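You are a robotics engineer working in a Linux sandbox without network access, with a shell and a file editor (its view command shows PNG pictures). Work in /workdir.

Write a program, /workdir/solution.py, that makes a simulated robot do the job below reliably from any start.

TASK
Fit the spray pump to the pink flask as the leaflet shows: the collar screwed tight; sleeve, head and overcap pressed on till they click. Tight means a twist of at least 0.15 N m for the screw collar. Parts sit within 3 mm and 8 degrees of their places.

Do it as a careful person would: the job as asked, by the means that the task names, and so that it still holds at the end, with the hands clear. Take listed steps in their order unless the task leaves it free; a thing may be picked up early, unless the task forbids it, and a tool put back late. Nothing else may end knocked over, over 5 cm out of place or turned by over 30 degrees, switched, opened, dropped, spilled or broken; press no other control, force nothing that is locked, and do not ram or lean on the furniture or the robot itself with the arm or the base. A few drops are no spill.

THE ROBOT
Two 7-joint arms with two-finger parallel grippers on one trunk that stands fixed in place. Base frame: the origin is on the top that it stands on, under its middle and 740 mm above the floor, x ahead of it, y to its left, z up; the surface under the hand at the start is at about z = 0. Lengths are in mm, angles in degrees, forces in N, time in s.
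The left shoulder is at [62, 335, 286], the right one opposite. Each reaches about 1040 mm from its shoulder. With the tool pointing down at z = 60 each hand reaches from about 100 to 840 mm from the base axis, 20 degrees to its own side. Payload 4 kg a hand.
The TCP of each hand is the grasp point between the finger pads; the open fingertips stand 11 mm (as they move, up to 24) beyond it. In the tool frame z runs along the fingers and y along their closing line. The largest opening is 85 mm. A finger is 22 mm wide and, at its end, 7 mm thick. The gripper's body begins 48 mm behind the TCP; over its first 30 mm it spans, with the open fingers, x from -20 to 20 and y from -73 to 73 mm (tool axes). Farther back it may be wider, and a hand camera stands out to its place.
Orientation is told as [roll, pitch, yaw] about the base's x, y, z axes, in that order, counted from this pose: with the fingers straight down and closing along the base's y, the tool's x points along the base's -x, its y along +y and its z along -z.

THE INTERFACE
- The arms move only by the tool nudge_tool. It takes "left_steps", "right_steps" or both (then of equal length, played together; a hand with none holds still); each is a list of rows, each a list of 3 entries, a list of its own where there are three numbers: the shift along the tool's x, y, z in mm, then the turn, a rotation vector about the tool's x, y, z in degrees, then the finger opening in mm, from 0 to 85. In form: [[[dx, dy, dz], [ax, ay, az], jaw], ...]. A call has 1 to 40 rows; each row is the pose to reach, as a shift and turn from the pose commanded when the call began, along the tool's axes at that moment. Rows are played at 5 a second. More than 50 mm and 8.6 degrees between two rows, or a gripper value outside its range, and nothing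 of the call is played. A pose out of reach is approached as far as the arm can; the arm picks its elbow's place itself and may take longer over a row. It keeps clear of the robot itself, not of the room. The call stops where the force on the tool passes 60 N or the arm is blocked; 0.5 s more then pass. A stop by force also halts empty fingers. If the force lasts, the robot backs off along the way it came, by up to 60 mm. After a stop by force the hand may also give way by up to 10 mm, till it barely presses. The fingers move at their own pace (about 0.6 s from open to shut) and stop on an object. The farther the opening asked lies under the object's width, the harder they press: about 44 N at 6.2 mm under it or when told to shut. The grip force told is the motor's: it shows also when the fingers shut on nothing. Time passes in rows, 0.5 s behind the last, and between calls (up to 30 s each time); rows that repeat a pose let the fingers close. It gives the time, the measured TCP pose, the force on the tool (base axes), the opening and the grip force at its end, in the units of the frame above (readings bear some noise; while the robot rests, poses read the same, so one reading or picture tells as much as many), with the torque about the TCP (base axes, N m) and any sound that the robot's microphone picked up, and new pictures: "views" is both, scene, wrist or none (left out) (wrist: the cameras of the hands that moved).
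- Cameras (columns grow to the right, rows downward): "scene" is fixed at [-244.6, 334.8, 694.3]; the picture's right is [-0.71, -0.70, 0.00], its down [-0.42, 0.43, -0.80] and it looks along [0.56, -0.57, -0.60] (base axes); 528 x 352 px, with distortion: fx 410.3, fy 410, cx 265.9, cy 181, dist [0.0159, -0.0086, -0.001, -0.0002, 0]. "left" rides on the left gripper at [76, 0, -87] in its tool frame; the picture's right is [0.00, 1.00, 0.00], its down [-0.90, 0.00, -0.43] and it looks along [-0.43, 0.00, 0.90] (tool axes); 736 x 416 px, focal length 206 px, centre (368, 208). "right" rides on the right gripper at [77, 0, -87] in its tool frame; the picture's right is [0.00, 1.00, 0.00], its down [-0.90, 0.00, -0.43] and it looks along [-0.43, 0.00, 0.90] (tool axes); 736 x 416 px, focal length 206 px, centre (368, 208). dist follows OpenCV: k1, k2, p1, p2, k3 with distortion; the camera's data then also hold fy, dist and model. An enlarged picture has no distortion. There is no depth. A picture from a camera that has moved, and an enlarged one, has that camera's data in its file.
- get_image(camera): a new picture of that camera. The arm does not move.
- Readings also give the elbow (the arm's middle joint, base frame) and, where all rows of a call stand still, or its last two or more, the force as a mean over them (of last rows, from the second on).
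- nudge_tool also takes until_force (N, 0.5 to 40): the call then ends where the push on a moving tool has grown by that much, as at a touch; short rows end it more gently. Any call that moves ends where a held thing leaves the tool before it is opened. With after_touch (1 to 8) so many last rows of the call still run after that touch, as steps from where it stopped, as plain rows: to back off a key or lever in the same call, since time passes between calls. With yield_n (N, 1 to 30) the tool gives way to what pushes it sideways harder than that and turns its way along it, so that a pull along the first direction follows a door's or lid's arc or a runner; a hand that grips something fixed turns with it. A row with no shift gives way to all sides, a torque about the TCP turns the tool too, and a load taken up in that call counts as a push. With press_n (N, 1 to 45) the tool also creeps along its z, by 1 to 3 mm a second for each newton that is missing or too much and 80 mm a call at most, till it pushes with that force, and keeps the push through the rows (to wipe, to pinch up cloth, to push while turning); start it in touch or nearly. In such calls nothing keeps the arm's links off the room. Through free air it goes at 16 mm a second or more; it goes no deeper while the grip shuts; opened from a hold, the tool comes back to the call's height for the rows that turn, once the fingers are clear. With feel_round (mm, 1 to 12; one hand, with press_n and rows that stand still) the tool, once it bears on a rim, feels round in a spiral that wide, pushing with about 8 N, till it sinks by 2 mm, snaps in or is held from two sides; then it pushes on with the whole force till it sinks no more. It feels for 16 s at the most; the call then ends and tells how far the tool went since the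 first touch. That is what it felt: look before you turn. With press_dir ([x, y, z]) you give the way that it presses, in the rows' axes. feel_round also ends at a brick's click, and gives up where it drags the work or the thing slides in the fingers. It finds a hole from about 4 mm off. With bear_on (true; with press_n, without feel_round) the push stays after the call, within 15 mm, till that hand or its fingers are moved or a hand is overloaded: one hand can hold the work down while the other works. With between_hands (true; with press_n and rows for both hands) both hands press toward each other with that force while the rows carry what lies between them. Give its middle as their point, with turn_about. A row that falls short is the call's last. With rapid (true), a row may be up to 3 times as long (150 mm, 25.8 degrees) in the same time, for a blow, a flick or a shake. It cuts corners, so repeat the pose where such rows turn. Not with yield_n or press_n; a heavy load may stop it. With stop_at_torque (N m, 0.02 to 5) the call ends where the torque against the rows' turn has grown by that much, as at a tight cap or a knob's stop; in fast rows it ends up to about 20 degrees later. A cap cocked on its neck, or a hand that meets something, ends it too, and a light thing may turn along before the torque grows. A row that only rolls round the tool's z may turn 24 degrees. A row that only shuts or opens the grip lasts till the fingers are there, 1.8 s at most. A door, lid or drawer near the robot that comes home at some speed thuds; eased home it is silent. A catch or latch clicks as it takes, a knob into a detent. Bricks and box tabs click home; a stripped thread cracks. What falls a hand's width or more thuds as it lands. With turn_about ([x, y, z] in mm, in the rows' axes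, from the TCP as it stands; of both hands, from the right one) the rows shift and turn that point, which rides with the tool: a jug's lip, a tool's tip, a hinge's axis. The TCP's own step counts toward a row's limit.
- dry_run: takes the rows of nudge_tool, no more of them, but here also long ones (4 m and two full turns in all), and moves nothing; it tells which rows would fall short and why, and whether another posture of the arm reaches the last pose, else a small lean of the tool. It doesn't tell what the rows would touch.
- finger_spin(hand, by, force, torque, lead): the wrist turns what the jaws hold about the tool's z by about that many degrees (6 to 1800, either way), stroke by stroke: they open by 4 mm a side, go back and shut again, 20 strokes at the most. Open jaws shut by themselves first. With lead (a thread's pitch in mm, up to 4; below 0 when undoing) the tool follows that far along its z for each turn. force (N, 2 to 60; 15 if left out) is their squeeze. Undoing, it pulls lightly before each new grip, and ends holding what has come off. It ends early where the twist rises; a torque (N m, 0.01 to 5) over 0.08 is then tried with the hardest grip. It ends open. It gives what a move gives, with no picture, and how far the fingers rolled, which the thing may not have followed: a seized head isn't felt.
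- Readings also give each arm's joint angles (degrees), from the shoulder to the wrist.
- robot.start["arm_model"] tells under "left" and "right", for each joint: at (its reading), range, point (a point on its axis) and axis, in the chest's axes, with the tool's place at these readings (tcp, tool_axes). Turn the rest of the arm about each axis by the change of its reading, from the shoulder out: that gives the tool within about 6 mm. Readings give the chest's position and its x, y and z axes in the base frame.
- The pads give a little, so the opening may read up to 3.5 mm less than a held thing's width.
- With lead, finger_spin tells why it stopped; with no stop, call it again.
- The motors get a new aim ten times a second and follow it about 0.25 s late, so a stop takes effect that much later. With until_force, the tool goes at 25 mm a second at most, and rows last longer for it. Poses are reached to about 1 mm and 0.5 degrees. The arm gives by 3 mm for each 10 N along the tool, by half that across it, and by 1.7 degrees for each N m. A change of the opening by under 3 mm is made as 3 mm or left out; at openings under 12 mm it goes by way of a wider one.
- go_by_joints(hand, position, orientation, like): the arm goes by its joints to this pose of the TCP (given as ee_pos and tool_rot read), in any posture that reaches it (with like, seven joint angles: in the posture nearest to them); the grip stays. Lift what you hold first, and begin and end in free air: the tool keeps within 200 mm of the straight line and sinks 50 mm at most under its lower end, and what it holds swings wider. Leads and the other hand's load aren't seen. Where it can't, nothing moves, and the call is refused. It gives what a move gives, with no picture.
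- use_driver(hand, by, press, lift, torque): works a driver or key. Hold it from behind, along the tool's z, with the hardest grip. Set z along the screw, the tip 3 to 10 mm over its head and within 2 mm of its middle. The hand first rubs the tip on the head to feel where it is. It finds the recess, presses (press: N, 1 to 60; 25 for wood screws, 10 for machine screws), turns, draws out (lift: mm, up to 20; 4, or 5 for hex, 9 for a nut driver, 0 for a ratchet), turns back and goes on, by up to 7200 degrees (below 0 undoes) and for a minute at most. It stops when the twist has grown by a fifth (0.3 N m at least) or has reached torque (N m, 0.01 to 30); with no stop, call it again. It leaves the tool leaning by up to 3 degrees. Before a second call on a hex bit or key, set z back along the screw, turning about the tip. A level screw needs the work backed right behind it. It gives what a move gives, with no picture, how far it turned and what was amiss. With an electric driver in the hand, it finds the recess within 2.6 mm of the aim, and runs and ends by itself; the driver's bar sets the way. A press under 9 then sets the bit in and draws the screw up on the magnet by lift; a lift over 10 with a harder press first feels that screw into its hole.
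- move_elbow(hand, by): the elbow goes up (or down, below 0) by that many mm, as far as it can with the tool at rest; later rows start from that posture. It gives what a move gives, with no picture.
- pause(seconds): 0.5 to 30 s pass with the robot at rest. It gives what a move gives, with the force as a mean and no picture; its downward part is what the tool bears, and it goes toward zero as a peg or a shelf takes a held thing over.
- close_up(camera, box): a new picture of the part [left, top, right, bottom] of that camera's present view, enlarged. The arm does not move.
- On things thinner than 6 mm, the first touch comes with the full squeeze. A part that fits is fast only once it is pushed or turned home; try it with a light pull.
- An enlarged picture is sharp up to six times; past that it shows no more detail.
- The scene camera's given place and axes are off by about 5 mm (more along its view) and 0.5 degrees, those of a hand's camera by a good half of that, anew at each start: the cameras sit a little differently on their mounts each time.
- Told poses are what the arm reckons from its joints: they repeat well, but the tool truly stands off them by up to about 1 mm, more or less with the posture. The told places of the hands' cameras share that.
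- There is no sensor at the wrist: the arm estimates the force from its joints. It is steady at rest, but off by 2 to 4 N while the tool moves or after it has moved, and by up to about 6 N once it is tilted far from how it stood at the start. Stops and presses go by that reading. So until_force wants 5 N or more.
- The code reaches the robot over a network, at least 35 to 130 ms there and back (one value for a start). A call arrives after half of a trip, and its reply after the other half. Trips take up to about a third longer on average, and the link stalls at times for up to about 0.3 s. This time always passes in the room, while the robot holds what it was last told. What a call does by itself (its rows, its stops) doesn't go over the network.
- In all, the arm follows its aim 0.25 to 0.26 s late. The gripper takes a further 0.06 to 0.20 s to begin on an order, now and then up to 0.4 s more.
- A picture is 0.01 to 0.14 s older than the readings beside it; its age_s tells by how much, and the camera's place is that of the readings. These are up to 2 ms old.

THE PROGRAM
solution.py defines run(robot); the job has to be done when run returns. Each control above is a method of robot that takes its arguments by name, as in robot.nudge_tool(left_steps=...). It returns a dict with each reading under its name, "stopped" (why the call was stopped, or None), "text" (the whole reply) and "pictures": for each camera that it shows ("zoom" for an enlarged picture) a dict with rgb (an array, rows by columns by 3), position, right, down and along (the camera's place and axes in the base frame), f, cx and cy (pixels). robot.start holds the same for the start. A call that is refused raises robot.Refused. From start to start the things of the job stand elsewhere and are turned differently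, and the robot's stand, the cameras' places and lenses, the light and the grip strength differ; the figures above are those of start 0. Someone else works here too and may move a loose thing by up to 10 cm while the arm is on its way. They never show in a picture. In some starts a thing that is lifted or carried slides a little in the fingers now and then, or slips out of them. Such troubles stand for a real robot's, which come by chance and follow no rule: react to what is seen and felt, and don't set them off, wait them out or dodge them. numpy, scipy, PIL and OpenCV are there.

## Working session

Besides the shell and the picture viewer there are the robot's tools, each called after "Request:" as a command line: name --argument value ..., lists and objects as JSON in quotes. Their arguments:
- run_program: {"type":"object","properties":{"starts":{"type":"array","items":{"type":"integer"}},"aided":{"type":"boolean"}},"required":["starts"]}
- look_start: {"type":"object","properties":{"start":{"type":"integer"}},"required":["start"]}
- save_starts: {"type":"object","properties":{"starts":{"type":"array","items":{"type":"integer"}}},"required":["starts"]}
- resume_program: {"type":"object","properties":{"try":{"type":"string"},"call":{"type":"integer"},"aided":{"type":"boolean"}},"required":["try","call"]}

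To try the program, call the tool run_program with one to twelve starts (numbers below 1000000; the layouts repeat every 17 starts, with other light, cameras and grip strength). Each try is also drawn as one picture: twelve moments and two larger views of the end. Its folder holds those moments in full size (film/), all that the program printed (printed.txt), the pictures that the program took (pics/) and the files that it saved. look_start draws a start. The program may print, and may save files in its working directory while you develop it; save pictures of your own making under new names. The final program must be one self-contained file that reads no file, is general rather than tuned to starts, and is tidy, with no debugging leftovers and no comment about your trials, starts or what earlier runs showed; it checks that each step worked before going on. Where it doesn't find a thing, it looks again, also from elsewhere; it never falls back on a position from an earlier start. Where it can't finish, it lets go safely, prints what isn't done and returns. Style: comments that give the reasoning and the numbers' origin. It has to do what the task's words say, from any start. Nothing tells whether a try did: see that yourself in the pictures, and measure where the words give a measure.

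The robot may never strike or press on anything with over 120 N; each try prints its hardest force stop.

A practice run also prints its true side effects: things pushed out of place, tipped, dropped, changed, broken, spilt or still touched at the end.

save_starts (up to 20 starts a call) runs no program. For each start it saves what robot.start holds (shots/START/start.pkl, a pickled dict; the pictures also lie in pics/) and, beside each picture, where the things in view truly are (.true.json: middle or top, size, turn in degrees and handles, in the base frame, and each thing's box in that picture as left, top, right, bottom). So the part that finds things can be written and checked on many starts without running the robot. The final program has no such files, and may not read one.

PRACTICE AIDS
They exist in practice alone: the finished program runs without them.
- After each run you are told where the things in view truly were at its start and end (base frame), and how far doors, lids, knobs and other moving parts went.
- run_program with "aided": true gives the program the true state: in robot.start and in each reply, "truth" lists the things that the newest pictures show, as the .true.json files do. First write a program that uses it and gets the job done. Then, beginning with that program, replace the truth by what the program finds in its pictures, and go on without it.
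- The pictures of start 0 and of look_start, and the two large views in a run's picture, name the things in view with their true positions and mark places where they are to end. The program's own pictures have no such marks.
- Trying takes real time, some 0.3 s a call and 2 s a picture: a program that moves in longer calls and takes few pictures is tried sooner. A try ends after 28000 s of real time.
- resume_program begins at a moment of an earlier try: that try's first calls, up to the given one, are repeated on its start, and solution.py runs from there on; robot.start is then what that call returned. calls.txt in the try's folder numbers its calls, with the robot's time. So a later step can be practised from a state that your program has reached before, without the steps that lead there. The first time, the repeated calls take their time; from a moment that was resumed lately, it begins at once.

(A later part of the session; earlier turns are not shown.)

```bash
cd /workdir; cat src/40_arm.py src/45_holds.py src/50_bench.py
```

```text
# ---------------------------------------------------------------------------
# The arms
# ---------------------------------------------------------------------------

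# The tool's axes with the fingers straight down, at zero roll, pitch and yaw.
DOWN = np.diag([-1.0, 1.0, -1.0])
# From the arm model: shoulder to elbow, elbow to wrist, wrist to TCP.
UPPER_ARM, FOREARM, HAND = 421.0, 314.0, 310.0


class Pose(namedtuple("Pose", "origin axes")):
    """Where a tool is; the columns of axes are its x, y and z."""

    def shifted(self, by):
        return Pose(self.origin + by, self.axes)

    def raised_to(self, z):
        return self.shifted(UP * max(z - self.origin[2], 0))

    def place(self, points):
        return self.origin + points @ self.axes.T

    def step_to(self, other):
        """The shift and the rotation vector to another pose, in this one's axes."""
        spin = Rotation.from_matrix(self.axes.T @ other.axes).as_rotvec(degrees=True)
        return self.axes.T @ (other.origin - self.origin), spin

    def gap_to(self, other):
        return [float(np.linalg.norm(v)) for v in self.step_to(other)]

    @property
    def wrist(self):
        return self.origin - HAND * self.axes[:, 2]

    @property
    def tilt(self):
        return angle(self.axes[:, 2], -UP)


def fingertip(opening):
    """How far the fingertips stand beyond the TCP (measured on the table top)."""
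    return float(np.interp(opening, [0, 12, 25, 40, 60, 85], [24, 24.5, 24.1, 22.8, 19.1, 11]))


def hand_boxes(opening):
    """The gripper in the tool frame, from its data and from pictures of it: the
    palm, camera and wrist, then each finger's linkage, backing and pad."""
    tip, y = fingertip(opening), opening / 2
    boxes = [Box((-20, -43, -80), (20, 43, -58)), Box((-40, -62, -155), (40, 62, -80)),
             Box((40, -25, -140), (102, 25, -88)), Box((-48, -48, -HAND - 45), (48, 48, -155))]
    for side in (1, -1):
        boxes += [Box((-20, side * min(y + 2, 8), -80), (20, side * (y + 15), tip - 39)),
                  Box((-14, side * (y + 15), tip - 57), (14, side * (y + 24), tip - 36)),
                  Box((-14, side * (y + 24), tip - 57), (14, side * (y + 31), tip - 43)),
                  Box((-10, side * 30, -85), (10, side * (55 + y / 3), tip - 57)),
                  Box((-7.5, side * (y + 7), tip - 39), (7.5, side * (y + 15), tip - 4)),
                  Box((-11, side * y, tip - 38), (11, side * (y + 7), tip))]
    return boxes


def hand_points(opening):
    """Points on the gripper's surface, closer together toward the fingertips,
    whose corners are rounded by 4 mm."""
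    tip = fingertip(opening)
    points = np.concatenate([box.surface(np.clip((tip - box.centre[2]) / 4.5, 4.5, 40))
                             for box in hand_boxes(opening)])
    corner = np.column_stack([np.abs(points[:, 0]) - 7, points[:, 2] - tip + 4])
    at = (corner > 0).all(1)
    rounded = 4 * unit(corner[at])
    points[at, 0] = np.sign(points[at, 0]) * (7 + rounded[:, 0])
    points[at, 2] = tip - 4 + rounded[:, 1]
    return points


def limb(a, b, radius):
    length = np.linalg.norm(b - a)
    return Box((-radius, -radius, 0), (radius, radius, length), a, frame_about(unit(b - a)))


def clearance(points, solids):
    """The least distance from the points to any of the solids, up to 60 mm."""
    least, low, high = 60.0, points.min(0), points.max(0)
    for solid in solids:
        near = points[((points > solid.least - least) & (points < solid.most + least)).all(1)] \
            if ((low < solid.most + least) & (high > solid.least - least)).all() else ()
        if len(near):
            least = min(least, solid.distance(near).min())
    return least


def line(a, b, step):
    """Poses along the straight way from one pose to another."""
    shift, spin = a.step_to(b)
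    count = max(1, int(np.ceil(max(np.linalg.norm(shift) / step, np.linalg.norm(spin) / 6))))
    return [Pose(a.place(k * shift), a.axes @ Rotation.from_rotvec(k * spin, degrees=True).as_matrix())
            for k in np.arange(1, count + 1) / count]


class Arm:
    def __init__(self, robot, side):
        self.robot, self.side = robot, side
        self.outward = 1 if side == "left" else -1
        self.shoulder = np.array([60.0, 330.0 * self.outward, 286.0])
        self.clicked = False
        self.read(robot.start)
        self.jaw = min(self.opening, 85.0)
        # What it holds, as a piece in the tool frame.
        self.held = None
        camera = View.of(robot.start["pictures"][side])
        self.mount = camera.but(eye=self.pose.axes.T @ (camera.eye - self.pose.origin),
                                axes=self.pose.axes.T @ camera.axes)
        self.camera_error, self.table = np.zeros(6), table_tint(camera.rgb)
        # High on its own side, out of the other arm's way, the wrist in mid-range.
        self.home = Pose(self.shoulder * [1, 1, 0] + [400, 20 * self.outward, 400], turn(UP, 180) @ DOWN)

    def read(self, reply):
        def value(name):
            return np.array(reply[f"{self.side}_{name}"], float)

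        spin = Rotation.from_euler("xyz", value("tool_rot"), degrees=True).as_matrix()
        self.pose = Pose(value("ee_pos"), spin @ DOWN)
        self.opening, self.force = float(value("gripper_width")), value("force")
        self.elbow, self.joints = value("elbow"), value("joint angles")
        self.clicked |= any(sound in str(reply.get("heard")) for sound in ("snap", "click"))
        return reply

    def solids(self):
        return ([box.moved(*self.pose) for box in hand_boxes(self.opening)]
                + [limb(self.shoulder, self.elbow, 55), limb(self.elbow, self.pose.wrist, 50)])

    def posture(self, pose):
        """The elbow's place, the wrist's bend and its roll at a pose if the elbow
        stays up, or None if that is beyond the joints' ranges."""
        span = pose.wrist - self.shoulder
        length = np.linalg.norm(span)
        if not 255 < length < UPPER_ARM + FOREARM - 8 or np.hypot(*span[:2]) < 150:
            return None
        span /= length
        along = (UPPER_ARM ** 2 - FOREARM ** 2 + length ** 2) / (2 * length)
        elbow = self.shoulder + along * span + np.sqrt(UPPER_ARM ** 2 - along ** 2) * unit(UP - span * span[2])
        x, y, z = unit(pose.wrist - elbow) @ pose.axes
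        bend, roll = np.degrees([np.arccos(z), np.arctan2(-y, x)])
        # A straight wrist has to whirl round for the smallest turn of the tool.
        return (elbow, bend, roll) if 18 < bend < 113 else None

    def strain(self, pose):
        """0 for an easy pose, more toward the joints' limits, infinite beyond."""
        posture = self.posture(pose)
        if posture is None or abs(posture[2]) > 160:
            return np.inf
        elbow, bend, roll = posture
        span = pose.wrist - self.shoulder
        # Once the upper arm stands upright, the elbow may swing out to either side.
        ahead = (elbow - self.shoulder) @ unit(span * [1, 1, 0])
        return (max(abs(roll) - 125, 0) / 15 + max(abs(bend - 68) - 33, 0) / 8
                + max(np.linalg.norm(span) - 690, 0) / 25 + max(60 - ahead, 0) / 40)

    def outline(self, pose, hand):
        """Points on the hand and the forearm at a pose; hand has the former in the tool frame."""
        forearm = limb(self.posture(pose)[0], pose.wrist, 45)
        return np.concatenate([pose.place(hand), forearm.surface(60)])

    def arc(self, a, b):
        """Poses from a to b that swing round the shoulder, as the first joint does,
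        and roll the wrist the way that keeps off its stop. None if out of range."""
        ends = [self.posture(pose) for pose in (a, b)]
        if None in ends:
            return None
        spans = [(pose.wrist - self.shoulder) * [1, 1, 0] for pose in (a, b)]
        bearing, radii = azimuth(spans[0]), np.linalg.norm(spans, axis=1)
        sweep = wrap(azimuth(spans[1]) - bearing)
        first, last = turn(UP, -bearing) @ a.axes, turn(UP, -bearing - sweep) @ b.axes
        lean = Rotation.from_matrix(swing(first[:, 2], last[:, 2]))
        least_roll = azimuth(((lean.as_matrix() @ first).T @ last)[:, 0])

        def pose_at(k, roll):
            axes = (turn(UP, bearing + k * sweep) @ Rotation.from_rotvec(k * lean.as_rotvec()).as_matrix()
                    @ first @ turn(UP, k * roll))
            origin = (self.shoulder + heading(bearing + k * sweep) * np.interp(k, [0, 1], radii)
                      + HAND * axes[:, 2])
            return Pose(np.append(origin[:2], a.origin[2] + k * (b.origin[2] - a.origin[2])), axes)

        for roll in (least_roll, least_roll - 360 * np.sign(least_roll)):
            poses = [pose_at(k, roll) for k in np.linspace(0, 1, 13)]
            postures = [self.posture(pose) for pose in poses]
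            if None not in postures and np.abs(np.diff([p[2] for p in postures])).max() < 90:
                # Rows may be 50 mm and 8.6 degrees apart.
                steps = np.max([p.gap_to(q) for p, q in zip(poses, poses[1:])], axis=0) / [45, 8]
                count = max(int(np.ceil(12 * steps.max())), 1)
                return [pose_at(k / count, roll) for k in range(1, count + 1)]
        return None

    def route(self, goal, solids, start=None):
        """The lowest way up, over and down to a pose that keeps clear of the solids."""
        start = start or self.pose
        hand = hand_points(self.jaw)[::3]
        if self.held:
            hand = np.concatenate([hand, self.held.rings(6)])
        lower, upper = sorted((start.origin[2], goal.origin[2]))
        for height in [*np.arange(lower, upper - 20, 70), *(upper + np.array([0, 40, 90, 160, 250]))]:
            a, b = start.raised_to(height), goal.raised_to(height)
            across = self.arc(a, b)
            if across is None:
                continue
            up, down = line(start, a, 35), line(b, goal, 35)
            # The arm cuts corners by some millimetres, so the way across keeps 15.
            checks = [(pose, 15) for pose in across] + [(pose, 0) for pose in down]
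            if all(self.posture(pose) and clearance(self.outline(pose, hand), solids) > margin
                   for pose, margin in checks):
                return up + across + down
        return None

    def rows(self, base, poses):
        return [[v.tolist() for v in base.step_to(pose)] + [float(self.jaw)] for pose in poses]

    def can_follow(self, poses, then=()):
        """Asks the robot itself, which knows where its elbow will go."""
        poses = poses[::-(len(poses) // 36 + 1)][::-1] + list(then)
        reply = self.robot.dry_run(**{f"{self.side}_steps": self.rows(self.pose, poses)})
        return "fall short" not in reply["text"]

    def play(self, poses, rest=2, **options):
        """Runs through the poses, and rests some rows for the arm to catch up."""
        poses, base = poses + poses[-1:] * rest, self.pose
        for first in range(0, len(poses), 40):
            batch = poses[first:first + 40]
            reply = self.read(self.robot.nudge_tool(
                **{f"{self.side}_steps": self.rows(base, batch)}, **options))
            if reply["stopped"]:
                break
            base = batch[-1]
        return reply

    def follow(self, poses):
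        reply = self.play(poses)
        distance, turned = self.pose.gap_to(poses[-1])
        if reply["stopped"] or distance > 12 or turned > 4:
            raise Trouble(f"the {self.side} hand did not get where it should")

    def settle(self, goal):
        """Takes out what a move has left over, which may be a millimetre."""
        for _ in range(3):
            distance, turned = self.pose.gap_to(goal)
            if distance < 0.35 and turned < 0.25:
                break
            self.follow(line(self.pose, goal, 15))

    def feel(self, goal, force):
        """Goes straight to a pose at 7 mm/s; False if it meets so much force on the way.

        At that pace the stop's lag of 0.25 s adds 6 N. Each leg starts from the
        measured pose, so that the hand does not wander off the line.
        """
        poses, free = line(self.pose, goal, 1.4), self.force
        for first in range(0, len(poses), 8):
            reply = self.play(poses[first:first + 8], rest=1, until_force=force)
            if reply["stopped"] or np.linalg.norm(self.force - free) > force:
                return False
        return True

    def set_jaw(self, opening):
        if opening != self.jaw:
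            self.jaw = opening
            self.play([self.pose])

    def back_off(self, distance):
        """Draws the hand back along its fingers, slowly at first."""
        near, far = (self.pose.shifted(-d * self.pose.axes[:, 2]) for d in (distance / 3, distance))
        self.play(line(self.pose, near, 6) + line(near, far, 15))

    def camera(self, pose=None):
        pose = pose or self.pose
        return self.mount.but(eye=pose.place(self.mount.eye), axes=pose.axes @ self.mount.axes)

    def picture(self, points=None, margin=0):
        """A picture, enlarged so that it holds the points with a margin (mm) round them."""
        camera = self.camera()
        whole = np.array(camera.rgb.shape[1::-1])
        low, high = np.zeros(2), whole
        if points is not None:
            pixels = camera.project((points[:, None] + margin * np.vstack([np.eye(3), -np.eye(3)])).reshape(-1, 3))
            low, high = pixels.min(0), pixels.max(0)
        # Past six times an enlargement shows no more.
        size = np.ceil(whole * np.clip(((high - low) / whole).max(), 1 / 6, 1))
        corner = np.clip(np.rint((low + high - size) / 2), 0, whole - size)
        box = [int(v) for v in (*corner, *(corner + size))]
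        view = View.of(self.robot.close_up(camera=self.side, box=box)["pictures"]["zoom"])
        tint = table_tint(view.rgb)
        self.table = view.table = self.table if tint is None else tint
        return view.corrected(self.camera_error)


# ---------------------------------------------------------------------------
# Ways to hold a part
# ---------------------------------------------------------------------------

Hold = namedtuple("Hold", "cost held width")


def holds(part, lean, lying, free):
    """The ways to hold a part whose axis leans so many degrees from the fingers'
    line toward the camera, the surest first.

    Once the part is held upright, or lying, it must stand out under the pads by free mm.
    """
    shape, (c, s, _) = part.shape, heading(lean)
    axis, across = np.array([s, 0, -c]), np.array([c, 0, s])
    down = across * np.sign(s + 1e-9) if lying else -axis
    step = float(np.clip(Piece(shape, UP).size / 25, 0.75, 2))
    found = []
    for rank, (low, high) in enumerate(part.bands):
        width = 2 * shape.radius_at((low + high) / 2)
        tip = fingertip(width)
        # The pad is this core with a rim of 4 mm.
        core, middle = Box((-7, -50, tip - 34), (7, 50, tip - 4)), np.array([0, 0, tip - 7])
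        slides = grid(14, 0, 14 + (high - low) / 2, step=step)
        feet = middle + slides[:, :1] * across + (slides[:, 2:] - (low + high) / 2) * axis
        # Slide them all a little, so that one row of them leaves just enough free.
        spare = feet @ down + (Piece(shape, 0 * UP, axis).rings() @ down).max() \
            - (core.corners() @ down).max() - 4 - free
        slack = spare[spare > 0].min(initial=step)
        feet, spare = feet - slack * down, spare - slack
        touching = feet[:, None] + np.linspace(low, high, 21)[:, None] * axis
        inside = 4 - core.distance(touching)
        lengths = (inside > 1).mean(1) * (high - low)
        for i in np.flatnonzero((lengths >= min(high - low, 4)) & (spare > -0.01)):
            cost = (2 * rank + 3 * max(1 - lengths[i] / min(high - low, 11), 0)
                    + 0.5 * max(4.5 - inside[i].max(), 0)
                    + 0.06 * np.linalg.norm(touching[i, inside[i] > 1].mean(0) - middle))
            found.append(Hold(cost, Piece(shape, feet[i], axis), width))
    return sorted(found, key=lambda hold: hold.cost)


def pose_for(held, piece, spin):
    """The tool's pose that brings what it holds onto a piece, spun so far about its
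    axis. At no spin the fingers close level."""
    def frame(axis, closing):
        normal = unit(np.cross(axis, closing))
        return np.column_stack([axis, normal, np.cross(axis, normal)])

    level = np.cross(UP, piece.axis) if abs(piece.axis[2]) < 0.999 else heading(0)
    axes = frame(piece.axis, turn(piece.axis, spin) @ level) @ frame(held.axis, heading(90)).T
    return Pose(piece.foot - axes @ held.foot, axes)


# ---------------------------------------------------------------------------
# Moving about and looking
# ---------------------------------------------------------------------------

def in_the_way(solids, eye, target, radius):
    """Those solids that may hide some of what lies within radius of the target."""
    sight = np.linspace(target, eye, 25)
    slack = np.linalg.norm(eye - target) / 40
    return [solid for solid in solids if solid.distance(sight).min() < radius + slack]


class Bench:
    """Both arms, and what is known to stand on the table."""

    def __init__(self, robot):
        self.robot = robot
        self.arms = Arm(robot, "left"), Arm(robot, "right")
        self.things = {}

    def other(self, arm):
        return self.arms[arm is self.arms[0]]

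    def solids(self, without=()):
        return TRUNK + [solid for key, solids in self.things.items() if key not in without for solid in solids]

    def around(self, arm, without=()):
        """All that an arm has to keep off."""
        other = self.other(arm)
        held = [other.held.moved(*other.pose)] if other.held else []
        return [TABLE] + self.solids(without) + other.solids() + held

    def unfold(self):
        """Brings both arms home with their elbows up, whatever posture they had."""
        for arm in self.arms:
            # go_by_joints may sink by 50 mm, and the leaflet is 265 high.
            arm.play(line(arm.pose, arm.pose.raised_to(400), 40))
        waiting = sorted(self.arms, key=lambda arm: -arm.outward * arm.pose.origin[1])
        for arm in waiting * 2:
            if arm.pose.gap_to(arm.home)[0] > 10:
                try:
                    self.rehome(arm)
                except self.robot.Refused:
                    continue

    def rehome(self, arm):
        rpy = Rotation.from_matrix(arm.home.axes @ DOWN).as_euler("xyz", degrees=True)
        arm.read(self.robot.go_by_joints(
            hand=arm.side, position=arm.home.origin.tolist(), orientation=rpy.tolist(),
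            like=[0, 15, 0, 80, 0, 90, 0]))

    def travel(self, arm, goal, without=(), then=()):
        """Takes the arm to a pose in free air; False if there is no way, or if it
        could not go on to the poses that are to come then."""
        poses = arm.route(goal, self.around(arm, without))
        if poses is None or not arm.can_follow(poses, then):
            return False
        arm.follow(poses)
        return True

    def rest(self, arm):
        if arm.pose.gap_to(arm.home)[0] > 10:
            if not self.travel(arm, arm.home):
                arm.play(line(arm.pose, arm.pose.raised_to(400), 40))
            # The third joint shows how far the elbow has wandered to the side.
            if arm.pose.gap_to(arm.home)[0] > 10 or abs(arm.joints[2]) > 30:
                self.rehome(arm)

    def view(self, arm, points, margin, without=()):
        """A picture from where the arm is, with what may hide parts of it."""
        view, target = arm.picture(points, margin), points.mean(0)
        solids = self.solids(without) + self.other(arm).solids() + arm.solids()
        return view.behind(in_the_way(solids, view.eye, target, np.ptp(points, axis=0).max() + margin))

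    def vantages(self, arm, points, distance, elevations, unlike, without):
        """Poses from which the arm's camera sees the points, with their costs.

        Later elevations in the list cost more, and so does a line of sight within
        60 degrees of one from an eye in unlike, since it tells little new.
        """
        target, solids, found = points.mean(0), self.solids(without) + self.other(arm).solids(), []
        now = arm.posture(arm.pose)
        for rank, elevation in enumerate(elevations):
            for bearing in range(0, 360, 30 if elevation < 90 else 360):
                eye = target + distance * heading(bearing, elevation)
                camera = arm.mount.but(eye=eye, solids=in_the_way(solids, eye, target, 40))
                cost = 0.6 * rank + 8 * camera.hidden(points).mean() + sum(
                    max(60 - angle(eye - target, other - target), 0) / 12 for other in unlike)
                for lean, yaw in itertools.product((0, 25), range(0, 360, 30)):
                    axes = swing(-UP, heading(bearing + 180, lean - 90)) @ turn(UP, yaw) @ DOWN
                    pose = Pose(eye - axes @ arm.mount.eye, axes)
                    u, v = arm.camera(pose).project(target)
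                    # The fingers fill the picture from row 195 down.
                    if 90 < u < 646 and 65 < v < 150 and arm.strain(pose) < np.inf:
                        way = (np.linalg.norm(pose.origin - arm.pose.origin) / 400
                               + (abs(arm.posture(pose)[2] - now[2]) / 120 if now else 0))
                        found.append((cost + lean / 50 + arm.strain(pose) + way, pose))
        return found

    def look(self, arm, points, margin, distance=200, elevations=(55, 70, 40), unlike=(), without=()):
        """A picture of the points from the best place that the arm can reach, or None."""
        for reach in (distance, 1.5 * distance):
            options, tries = self.vantages(arm, points, reach, elevations, unlike, without), 0
            for _, pose in sorted(options, key=lambda option: option[0]):
                outline = arm.outline(pose, hand_points(arm.jaw)[::3])
                if clearance(outline, self.around(arm)) > 20:
                    if self.travel(arm, pose):
                        return self.view(arm, points, margin, without)
                    tries += 1
                    if tries == 8:
                        break
        return None

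    def looks(self, arm, count, points, margin, views=(), **options):
        """The views so far, and up to so many more from other sides."""
        views = list(views)
        for _ in range(count):
            view = self.look(arm, points, margin, unlike=[view.eye for view in views], **options)
            views += [view] if view else []
        if not views:
            raise Trouble("there is no place to look from")
        return views

    def nearer(self, point):
        """The arm that has the easier reach to a point, with the other one at rest."""
        arm = min(self.arms, key=lambda arm: np.linalg.norm((point - arm.shoulder)[:2]))
        self.rest(self.other(arm))
        return arm
```

```bash
cd /workdir; cat src/55_scout.py src/60_handling.py; cat dev/log.py dev/lib.py dev/t19.py dev/build.sh dev/sub.py dev/t8.py
```

```text
# ---------------------------------------------------------------------------
# Finding the things
# ---------------------------------------------------------------------------

class Scout(Bench):
    """Knows where the fixtures stand and where the loose parts were last seen."""

    def __init__(self, robot):
        super().__init__(robot)
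        self.places, self.spots, self.loose = {}, {}, list(PARTS)
        self.rim, self.surveys = None, 0

    def stand(self, fixture, place):
        self.places[fixture] = place
        self.things[fixture] = [box for box in fixture.stood(*place) if box.most[2] > 1]

    def on_table(self, points):
        """Points given along and across the flask, +y toward the leaflet, in the base frame."""
        x, y, yaw = self.places[FLASK]
        return np.asarray(points, float) @ turn(UP, yaw).T + [x, y, 0]

    def explore(self):
        self.unfold()
        views = []
        # Wide pictures from high up, where nothing can be in the arms' way.
        for x, y, height in ((480, 120, 420), (340, 200, 470), (580, 200, 400)):
            for arm in self.arms:
                views.append(arm.picture())
                if self.travel(arm, Pose(np.array([x, y * arm.outward, height], float),
                                         turn(UP, 180 - 90 * arm.outward) @ DOWN)):
                    views.append(arm.picture())
                self.rest(arm)
            flask, seen = place_fixture(FLASK, views, grid(450, 600, step=15) + [500, 0])
            leaflet, read = place_fixture(LEAFLET, views, grid(450, 600, step=40) + [500, 0], facing=flask)
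            if seen > 0.25 and read > 0.4:
                break
        else:
            raise Trouble("the flask or the leaflet does not show")
        flask[2] += 180 * (abs(wrap(flask[2] - leaflet[2])) > 90)
        for fixture, place in ((FLASK, flask), (WALLS, flask), (LEAFLET, leaflet)):
            self.stand(fixture, place)
        self.rim = np.append(flask[:2], RIM)
        self.things[NECK] = [Piece(NECK, self.rim)]
        for arm in self.arms:
            self.calibrate(arm)
        self.survey(views)

    def calibrate(self, arm):
        """Pictures of the neck from several rolls, heights and sides tell the camera's
        place on the hand apart from the neck's place on the table."""
        self.rest(self.other(arm))
        outward, views, neck = azimuth(self.rim - arm.shoulder), [], self.rim + grid(8, 8, 0, step=8)
        for shift in (0, 25):
            for roll, height in ((-135, 60), (-45, 100), (45, 60), (135 - 2 * shift, 100)):
                pose = Pose(self.rim + (height + shift) * UP, turn(UP, outward + 180 + roll + shift) @ DOWN)
                if self.travel(arm, pose):
                    views.append(self.view(arm, neck, 18, [NECK]))
            for distance, elevation in ((220, 45), (320, 65)):
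                views = self.looks(arm, 1, neck, 18, views, distance=distance, elevations=(elevation, 55),
                                   without=[NECK])
            found = calibrate(views, self.rim)
            if found:
                arm.camera_error, self.rim = found
                self.things[NECK] = [Piece(NECK, self.rim)]
                self.stand(FLASK, np.append(self.rim[:2], self.places[FLASK][2]))
                return
        raise Trouble("the flask's neck does not show")

    def survey(self, wide=()):
        """Pictures the table tile by tile, to place the holders and to spot the loose parts.
        Each survey looks from other places, and every third takes in the table's ends."""
        shift = (0, 70, -70)[self.surveys % 3]
        columns = np.arange(-330, 331, 220) if self.surveys % 3 < 2 else np.arange(-550, 551, 220)
        rows = (-90, 90) if self.surveys % 3 < 2 else (-230, -60, 110)
        self.surveys += 1
        tiles = []
        for i, x in enumerate(columns):
            for y in rows[::(-1) ** i]:
                tile = self.on_table(grid(110, 90, 0, step=45) + [x + shift / 2, y, 0])
                arm = self.nearer(tile.mean(0))
                view = self.look(arm, tile, 8, 400, (90, 75, 60, 45) if shift == 0 else (75, 90, 60, 45))
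                if view:
                    tiles.append(view.but(solids=arm.solids() + self.other(arm).solids()))
        area, taken = self.on_table(grid(420, 170, 0, step=12))[:, :2], list(self.things[FLASK])
        for holder in HOLDERS:
            place, seen = place_fixture(holder, tiles + list(wide), area, taken)
            if seen > 0.35:
                self.stand(holder, refine_fixture(holder, tiles, place))
            taken += self.things.get(holder, [])
        glass, stand, tabs = self.things[FLASK]
        covers = self.solids([FLASK, WALLS, *HOLDERS, *PARTS]) + [glass, tabs]
        wood = [stand] + [box for holder in HOLDERS for box in self.things.get(holder, [])]
        self.spots = sightings([tile.behind(covers) for tile in tiles], self.loose, wood)
        for part, spots in self.spots.items():
            # How it lies is not known yet, so the hands keep off all that it may take up.
            reach = max(part.shape.radius, min(part.shape.high / 2, 14)) + 5
            self.things[part] = [Box(spot - [reach, reach, 30], spot + reach) for spot in spots[:1]]

    def levels(self, point, radius):
        """The heights on which a part may rest near a point."""
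        levels = {0}
        for fixture in (FLASK, *HOLDERS):
            for box in self.things.get(fixture, []):
                if box.distance(np.append(point[:2], box.centre[2])) < radius and box.most[2] < point[2] + 25:
                    levels |= {round(box.most[2]), *fixture.floors}
        return sorted(levels)

    def examine(self, part, point, levels):
        """How the part lies near a point, or None if it isn't there."""
        arm, shape = self.nearer(point), part.shape
        points = point + grid(5, 5, 3, step=3)
        # Of the pump body in its socket only the top shows, but it may lie flat, too.
        margin = Piece(shape, point).size / 2 + 10 if point[2] < 60 else 30
        views = self.looks(arm, 2, points, margin, without=[part])
        best, flipped = recognise(part, views, point, levels)
        if best.support > 0.3 and (best.support < 0.5 or part is not SPRING and best.score < flipped.score + 8):
            # Only a look at one of its ends tells which end that is.
            sideways = [point + sign * 200 * unit(np.cross(best.piece.axis, UP) + 0.8 * UP) for sign in (1, -1)]
            view = self.look(arm, points, margin, elevations=(40, 55), without=[part],
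                             unlike=[view.eye for view in views] + sideways)
            views += [view] if view else []
            best, flipped = recognise(part, views, point, levels)
        if best.support < 0.45 or colour_share(part, views, best.piece) < 0.2:
            return None
        for holder in HOLDERS:
            if clearance(best.piece.rings(), self.things.get(holder, [])) < 20:
                self.stand(holder, refine_fixture(
                    holder, [view.but(solids=[best.piece]) for view in views], self.places[holder], off=2))
        # The level that it rests on is known better than the cameras tell its height.
        drops = np.array(levels) - best.piece.rings(24)[:, 2].min()
        drop = drops[np.argmin(np.abs(drops))]
        return best.piece.shifted(drop * UP * (abs(drop) < 3.5))

    def locate(self, part):
        """Finds a loose part: where it was last seen, and else by surveying anew."""
        for attempt in range(5):
            if attempt:
                self.survey()
            for point in self.spots[part][:3 if attempt else 1]:
                piece = self.examine(part, point, self.levels(point, part.shape.radius))
                if piece:
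                    self.things[part], self.spots[part] = [piece], [piece.at(part.shape.high / 2)]
                    return piece
        raise Missing(f"the {part.name} is nowhere to be seen")


# ---------------------------------------------------------------------------
# Picking up and setting down
# ---------------------------------------------------------------------------

# How far the hand stands back from a grasp for its last look.
STAND_BACK = 45.0

Grasp = namedtuple("Grasp", "arm piece hold spin opening")


class Hands:
    """An open or shut gripper's surface, as its fingers and the bulk behind them."""

    def __init__(self, *openings):
        points = np.concatenate([hand_points(opening) for opening in openings])
        front = points[:, 2] > fingertip(max(openings)) - 42
        self.fingers, self.bulk = points[front], hand_points(max(openings))
        self.bulk = self.bulk[self.bulk[:, 2] <= fingertip(max(openings)) - 42]

    def room(self, pose, solids):
        """The gap to the solids. The bulk is known less well than the fingers, by 4 mm."""
        return min(clearance(pose.place(self.fingers), solids), clearance(pose.place(self.bulk), solids) - 4)


class Handler(Scout):
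    """Takes loose parts, however they lie, and brings them to a goal.

    Goals are pairs of a piece and the hand's spin about it.
    """

    def __init__(self, robot):
        super().__init__(robot)
        self.width = self.opening = 0.0

    def placings(self, arm, held, opening, goals, without, rise=45):
        """The poses that bring a held piece to a goal and so far over it, with
        their costs, the easiest first."""
        options = []
        for goal, spin in goals:
            pose = pose_for(held, goal, spin)
            if pose.tilt < 100:
                # From underneath, the camera would not see where the part goes.
                under = max(-pose.axes[2, 0] - 0.3, 0)
                options.append((max(arm.strain(pose), arm.strain(pose.shifted(rise * UP)))
                                + pose.tilt / 60 + 2 * under, pose))
        hands, solids = Hands(opening), [TABLE] + self.solids(without)
        for cost, pose in sorted(options, key=lambda option: option[0]):
            if cost < np.inf and hands.room(pose, solids) > 0.3:
                gap = clearance(arm.outline(pose, hands.bulk), solids)
                if gap > 8:
                    yield cost, pose

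    def table_goals(self, arm, piece, lying):
        """Goals on the free spot of the table that is handiest for an arm."""
        spots, solids = self.on_table(grid(360, 150, 0, step=30)), self.solids(self.loose[:1])
        room = np.min([solid.distance(spots + 15 * UP) for solid in solids], axis=0)
        spot = spots[np.argmax(3 * np.minimum(room, 110) - np.linalg.norm(spots - piece.centre, axis=1) / 5
                               - np.abs(np.linalg.norm((spots - arm.shoulder)[:, :2], axis=1) - 400) / 2)]
        shape = piece.shape
        if not lying:
            return [(Piece(shape, spot), spin) for spin in range(0, 360, 20)]
        return [(Piece(shape, spot + shape.radius * UP - shape.middle * heading(bearing), heading(bearing)), spin)
                for bearing in range(0, 360, 20) for spin in (0, 180)]

    def grasps(self, part, piece, goals, lying, free):
        """Grasps that are clear of everything both here and at an arm's goals, the best first."""
        pieces = [piece, piece.flipped()] if part is SPRING else [piece]
        without = [part, NECK, *(other for other in PARTS if other not in self.loose)]
        near = [solid for solid in self.solids([part]) if solid.distance(piece.centre) < 400]
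        wide, queue, count = 2 * part.shape.radius, [], itertools.count()
        for lean in range(-165, 181, 15):
            ways = holds(part, lean, lying, free)
            for arm in self.arms if ways else ():
                placing = next(self.placings(arm, ways[0].held, wide + 10, goals[arm], without), None)
                for end, spin in itertools.product(pieces, range(0, 360, 6)) if placing else ():
                    pose = pose_for(ways[0].held, end, spin)
                    if pose.tilt < 70:
                        back = pose.shifted(-STAND_BACK * pose.axes[:, 2])
                        cost = placing[0] + pose.tilt / 25 + max(
                            arm.strain(pose), arm.strain(back), arm.strain(back.shifted(80 * UP)))
                        if cost < np.inf:
                            queue.append((cost + ways[0].cost, next(count), Grasp(arm, end, None, spin, None), ways))
        heapq.heapify(queue)
        hands = {(width, gap): Hands(width, wide + gap) for gap in (10, 5)
                 for width in {2 * part.shape.radius_at(np.mean(band)) for band in part.bands}}

        # Each stance waits in the queue with the least that it may cost, and
        # returns to it with its true cost once its best hold is known.
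        while queue:
            least, _, grasp, ways = heapq.heappop(queue)
            if grasp.hold:
                yield grasp
                continue
            best = np.inf, None
            for hold in ways:
                if hold.cost >= best[0]:
                    break
                pose = pose_for(hold.held, grasp.piece, grasp.spin)
                hand = hands[hold.width, 10]
                low = (hand.fingers @ pose.axes[2]).min() + pose.origin[2]
                if low < 0.2 or (hand.bulk @ pose.axes[2]).min() + pose.origin[2] < 4:
                    continue
                for gap in (10, 5):
                    room = hands[hold.width, gap].room(pose, near)
                    cost = hold.cost + max(5 - room, 0) + (10 - gap) / 5 + max(1.5 - low, 0) / 3
                    if (room > 0.7 and cost < best[0]
                            and clearance(hold.held.rings(16), hand_boxes(hold.width + 1)) > 0):
                        best = cost, grasp._replace(hold=hold, opening=wide + gap)
                    if room > 5 or room < -3:
                        break
                if room < -30:
                    break
            if best[1]:
                heapq.heappush(queue, (least - ways[0].cost + best[0], next(count), best[1], ways))

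    def pick(self, part, piece, goals, lying, free):
        """Takes the part in a grasp that suits the goals. Gives the arm, or None if there is no such grasp."""
        for grasp in itertools.islice(self.grasps(part, piece, goals, lying, free), 30):
            arm, pose = grasp.arm, pose_for(grasp.hold.held, grasp.piece, grasp.spin)
            back = pose.shifted(-STAND_BACK * pose.axes[:, 2])
            self.rest(self.other(arm))
            arm.set_jaw(grasp.opening)
            if self.travel(arm, back, then=[pose, pose.shifted(90 * UP)]):
                self.take(part, grasp)
                return arm
        return None

    def take(self, part, grasp):
        arm, hold, piece = grasp.arm, grasp.hold, grasp.piece
        # A look from the posture of the grasp shares its errors, and shows whether the part is still there.
        views = [for_fitting(part, self.view(arm, piece.rings()[piece.rings()[:, 2] > piece.most[2] - 45], 10,
                                             [part]), piece.centre)]
        piece, _ = search(views, piece, grid(6, 6, 0, step=0.3))
        piece = nudged(piece, refine(lambda x: [(views[0], nudged(piece, x))],
                                     [1, 1, 0.02, 2 * abs(np.sin(np.radians(piece.tilt))) + 0.02, 0.02]))
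        if support(views, piece)[0] < 0.33:
            raise Trouble(f"the {part.name} has been moved")
        pose = pose_for(hold.held, piece, grasp.spin)
        near = pose.shifted(-min(piece.most[2] - piece.least[2] + 8, 30) * pose.axes[:, 2])
        arm.follow(line(arm.pose, near, 10))
        arm.settle(near)
        if not arm.feel(pose, 7):
            # Touching the table a little early does no harm.
            if arm.pose.gap_to(pose)[0] > 2.5:
                raise Trouble(f"the fingers met something beside the {part.name}")
        else:
            arm.settle(pose)
        # 4 mm under its width make about 19 N.
        arm.set_jaw(max(hold.width - 4, 0))
        self.width, self.opening = hold.width, grasp.opening
        if not hold.width - 2.5 < arm.opening < hold.width + 2:
            raise Trouble(f"the fingers did not close on the {part.name}")
        arm.held = piece.seen_from(*arm.pose)
        del self.things[part]
        # Straight up, and slowly till it is out of any socket.
        clear = max([box.most[2] for box in self.solids() if box.distance(piece.centre) < 1], default=0)
        first = arm.pose.shifted((max(clear - piece.least[2], 0) + 12) * UP)
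        arm.follow(line(arm.pose, first, 6) + line(first, first.shifted(25 * UP), 15))

    def carry(self, arm, goals, rise):
        """Takes what the arm holds to so far over the first goal that it can get to; gives the pose at that goal."""
        without = [NECK, *(part for part in PARTS if part not in self.loose)]
        for by_home in (False, True):
            if by_home and not self.travel(arm, arm.home):
                break
            for _, pose in itertools.islice(self.placings(arm, arm.held, self.opening, goals, without, rise), 8):
                if self.travel(arm, pose.shifted(rise * UP), then=[pose]):
                    return pose
        raise Trouble("there is no way to carry the part")

    def let_go(self, arm):
        arm.held = None
        arm.set_jaw(max(self.opening, arm.opening + 5))
        arm.back_off(STAND_BACK)

    def set_down(self, arm, part, goals):
        """Puts the held part on the table, feeling for it."""
        pose = self.carry(arm, goals, 45)
        arm.follow(line(arm.pose, pose.shifted(12 * UP), 8))
        arm.feel(pose.shifted(-2 * UP), 5)
        piece = arm.held.moved(*arm.pose)
        self.things[part], self.spots[part] = [piece], [piece.centre]
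        self.let_go(arm)


# ---- DEV ONLY -------------------------------------------------------------
import os, pickle, time, json
np.set_printoptions(precision=2, suppress=True)
TRUTH = {}
_print = print
def print(*a):
    with open('log.txt', 'a') as f: _print(*a, file=f)
TAG = ['']
class Spy:
    STD = ('time', 'left_', 'right_', 'chest', 'head pan', 'left joints', 'right joints')
    def __init__(s, robot):
        s.r, s.start, s.Refused, s.t, s.n = robot, robot.start, robot.Refused, {}, 0
        s.note(robot.start)
    def note(s, r):
        for t in r.get('truth') or []: TRUTH[t['name']] = t
    def __getattr__(s, name):
        def call(**kw):
            t0 = time.time(); r = getattr(s.r, name)(**kw); s.n += 1
            e = s.t.setdefault(name, [0, 0]); e[0] += 1; e[1] += time.time() - t0
            s.note(r)
            x = ' | '.join(l for l in r['text'].split('\n') if l and not l.startswith(s.STD) and not l.startswith('stops so far'))
            if name not in ('close_up', 'get_image') and x and (name != 'dry_run' or 'short' in x): print(f'   ![{s.n}]', name, x[:230])
            return r
        return call
_picture = Arm.picture
def picture(self, target, width):
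    v = _picture(self, target, width)
    os.makedirs('z', exist_ok=True); n = len(os.listdir('z'))
    pickle.dump(dict(rgb=v.rgb, eye=v.eye, axes=v.axes, focal=v.focal, centre=v.centre, side=self.side, p=self.pose.origin, R=self.pose.axes,
                     w=self.opening, err=self.camera_error, target=np.array(target), tag=TAG[0]), open(f'z/{n:03d}_{TAG[0]}.pkl', 'wb'))
    return v
Arm.picture = picture
import glob, pickle, sys, json, os, time
for f in sorted(glob.glob('/workdir/src/*.py')): exec(compile(open(f).read(), f, 'exec'))
np.set_printoptions(precision=2, suppress=True)
def rundir(run): return run if run.startswith('/') else glob.glob(f'/workdir/runs/{run}')[-1]
def views(run, tag='*'):
    out=[]
    for f in sorted(glob.glob(f'{rundir(run)}/z/*_{tag}.pkl')):
        z=pickle.load(open(f,'rb')); v=View(z['rgb'],z['eye'],z['axes'],z['focal'],z['centre']); v.z=z; t=table_tint(v.rgb); v.table=t if t is not None else np.array([-.35,-.03,4.84]); v.n=int(os.path.basename(f)[:3]); out.append(v)
    return out
def tr(run): return json.load(open(f'{rundir(run)}/truth.json'))
def bgr(v, k=1, g=0.8):
    im=(255*(np.clip(v.rgb[..., ::-1],0,255)/255.)**g).astype('u1').copy()
    return im if k==1 else cv2.resize(im,None,fx=k,fy=k,interpolation=cv2.INTER_CUBIC if k>1 else cv2.INTER_AREA)
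def over(v, solids, k=1, im=None, col=(0,255,0)):
    im=bgr(v,k) if im is None else im
    P=lambda p: tuple(int(x) for x in np.rint(((v.project(p)+.5)*k-.5)*8).clip(-1e5,1e5))
    for s in solids:
        if isinstance(s,Box):
            c=s.corners()
            for i in range(8):
                for b in (1,2,4):
                    if not i&b and min((c[[i,i|b]]-v.eye)@v.axes[:,2])>10: cv2.line(im,P(c[i]),P(c[i|b]),col,1,cv2.LINE_AA,3)
        else:
            t=Trace(v,s,max(0.8,4/v.scale(s.centre)/k))
            for p in t.points: cv2.circle(im,P(p),5,col,-1,cv2.LINE_AA,3)
    return im
def crop(v, im, p, size, k=1):
    c=(v.project(p)+.5)*k; size=(size,size) if np.isscalar(size) else size
    return cv2.getRectSubPix(im,size,(float(c[0]),float(c[1])))
def label(im,t): cv2.putText(im,str(t),(2,12),0,.42,(0,255,255),1,cv2.LINE_AA); return im
def stack(ims, cols):
    H=max(i.shape[0] for i in ims); W=max(i.shape[1] for i in ims)
    ims=[cv2.copyMakeBorder(i,0,H-i.shape[0],0,W-i.shape[1],0) for i in ims]
    while len(ims)%cols: ims.append(ims[0]*0)
    return np.vstack([np.hstack(ims[i:i+cols]) for i in range(0,len(ims),cols)])
def show(ims, cols): cv2.imwrite('/workdir/pics/m.png', stack(ims, cols))
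FIX={'leaflet':LEAFLET,'square spray flask':FLASK,'pump holder':PUMP_HOLDER,'closure holder':CLOSURE_HOLDER}
def world(T):
    out=[]
    for n,m in FIX.items():
        if n in T: out+=m.stood(*T[n]['centre'][:2],T[n]['yaw'])
    return out
RUNS=sorted((os.path.basename(d) for d in glob.glob('/workdir/runs/01[56]_start*')), key=lambda r:int(r.split('start')[1]))
NAMES=dict(zip(['neck seal','pump body','pump spring','pump piston','screw collar','collar sleeve','spray head','spray overcap'],PARTS))
from t8 import *
PL=pickle.load(open('pl.pkl','rb')); RR=pickle.load(open('rec.pkl','rb'))
class R:
    def __init__(s,l): s.start=pickle.load(open(f'/workdir/shots/{l}/start.pkl','rb'))
def bench(l):
    r=L[l]; T=tr(r)['first']; b=Handler(R(l))
    for n,f in FIX.items(): b.stand(f,np.array(T[n]['centre'][:2]+[T[n]['yaw']]))
    b.stand(WALLS,b.places[FLASK]); b.rim=np.append(b.places[FLASK][:2],RIM); b.things[NECK]=[Piece(NECK,b.rim)]
    P={}
    for n,p in NAMES.items():
        pc=Piece(p.shape,*RR[r][n]); t=tr(r)['last'][n]
        if l==7 and p is SLEEVE: pc=Piece(p.shape,T[n]['centre'][:2]+[0.])
        else: pc=pc.shifted(np.array(t['centre'])-pc.at(p.shape.high/2) if (l,p)!=(6,HEAD) else 0)
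        z=pc.rings(24)[:,2].min(); lv=np.array([0,8,12,16]); pc=pc.shifted(UP*(lv-z)[np.argmin(abs(lv-z))])
        P[p]=pc; b.things[p]=[pc]
    return b,P
def first(b,p,pc):
    g=[(Piece(p.shape,b.rim+(p.seat+p.let_go)*UP),s) for s in range(0,360,15)]
    for name,goals,lying,free in (('F',{a:g for a in b.arms},False,p.free),('S',{a:b.table_goals(a,pc,False) for a in b.arms},False,1),('L',{a:b.table_goals(a,pc,True) for a in b.arms},True,1)):
        gr=next(b.grasps(p,pc,goals,lying,free),None)
        if gr: return name,gr
    return None,None
def job(l):
    b,P=bench(l); out=[]
    for p in PARTS:
        t0=time.time(); name,g=first(b,p,P[p])
        if g:
            pose=pose_for(g.hold.held,g.piece,g.spin); h=g.hold.held; lean=np.degrees(np.arctan2(h.axis[0],-h.axis[2]))
            room=Hands(g.hold.width,g.opening).room(pose,b.solids([p])); low=pose.place(hand_points(g.hold.width))[:,2].min()
            if l==1 or name!='F' or abs(lean)>1 or room<5 or g.hold.cost>1 or pose.tilt>2: out.append(f"{p.name} {name}{g.arm.side[0]} a{lean:.0f} t{pose.tilt:.0f} c{g.hold.cost:.1f} x{h.centre[0]:.1f} room{room:.1f} low{low:.1f} {time.time()-t0:.0f}s")
        else: out.append(p.name+f' NONE {time.time()-t0:.0f}s')
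        b.loose.remove(p); b.things[p]=[Piece(p.shape,b.rim+p.seat*UP)]
    return l,out
if __name__=='__main__':
    from multiprocessing import Pool
    with Pool(2) as Q:
        for l,out in Q.imap(job,range(17)): print(l,*out,sep=' | ')
#!/bin/bash
# build.sh [extra dev files] -> solution.py
cd /workdir; cat src/*.py "$@" > solution.py; python3 -m py_compile solution.py && wc -l solution.py
def sub(f,a,b):
    f='/workdir/'+f; s=open(f).read(); assert s.count(a)==1,(f,a,s.count(a)); open(f,'w').write(s.replace(a,b))
def cut(f,a,b,new):
    """replace from the start of a up to (not including) b; b None = end"""
    f='/workdir/'+f; s=open(f).read(); i=s.index(a); j=len(s) if b is None else s.index(b,i); open(f,'w').write(s[:i]+new+s[j:])
from lib import *
C=pickle.load(open('cal.pkl','rb'))
def cv(r,tag): 
    vs=[v.corrected(C[r,v.z['side']][0]) for v in views(r,tag)]
    for v in vs: v.solids=[b.moved(v.z['p'],v.z['R']) for b in hand_boxes(v.z['w'])]
    return vs
L={int(r[9:])%17:r for r in RUNS}
if __name__=='__main__':
  PL={}
  for r in RUNS:
    T=tr(r)['first']; ov=cv(r,'over'); tl=cv(r,'tile'); t0=time.time(); out=[]; F=T['square spray flask']
    area=(grid(420,170,0,step=12)@turn(UP,F['yaw']).T)[:,:2]+F['centre'][:2]; taken=[]
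    for n in ('leaflet','square spray flask','pump holder','closure holder'):
        t=T[n]
        if n=='leaflet': p,s=place_fixture(FIX[n],ov,grid(450,600,step=40)+[500,0],facing=np.array(F['centre']))
        else:
            p,s=place_fixture(FIX[n],ov+tl,area,taken); p=refine_fixture(FIX[n],tl,p)
            out.append(f"{(np.array(p[:2])-t['centre'][:2])@turn(UP,t['yaw'])[:2,:2]} {wrap(p[2]-t['yaw']):.1f}")
        taken+=FIX[n].stood(*p); PL[r,n]=p
    print(r[9:],*out,f'{time.time()-t0:.1f}s',sep=' | ')
  pickle.dump(PL,open('pl.pkl','wb'))
```

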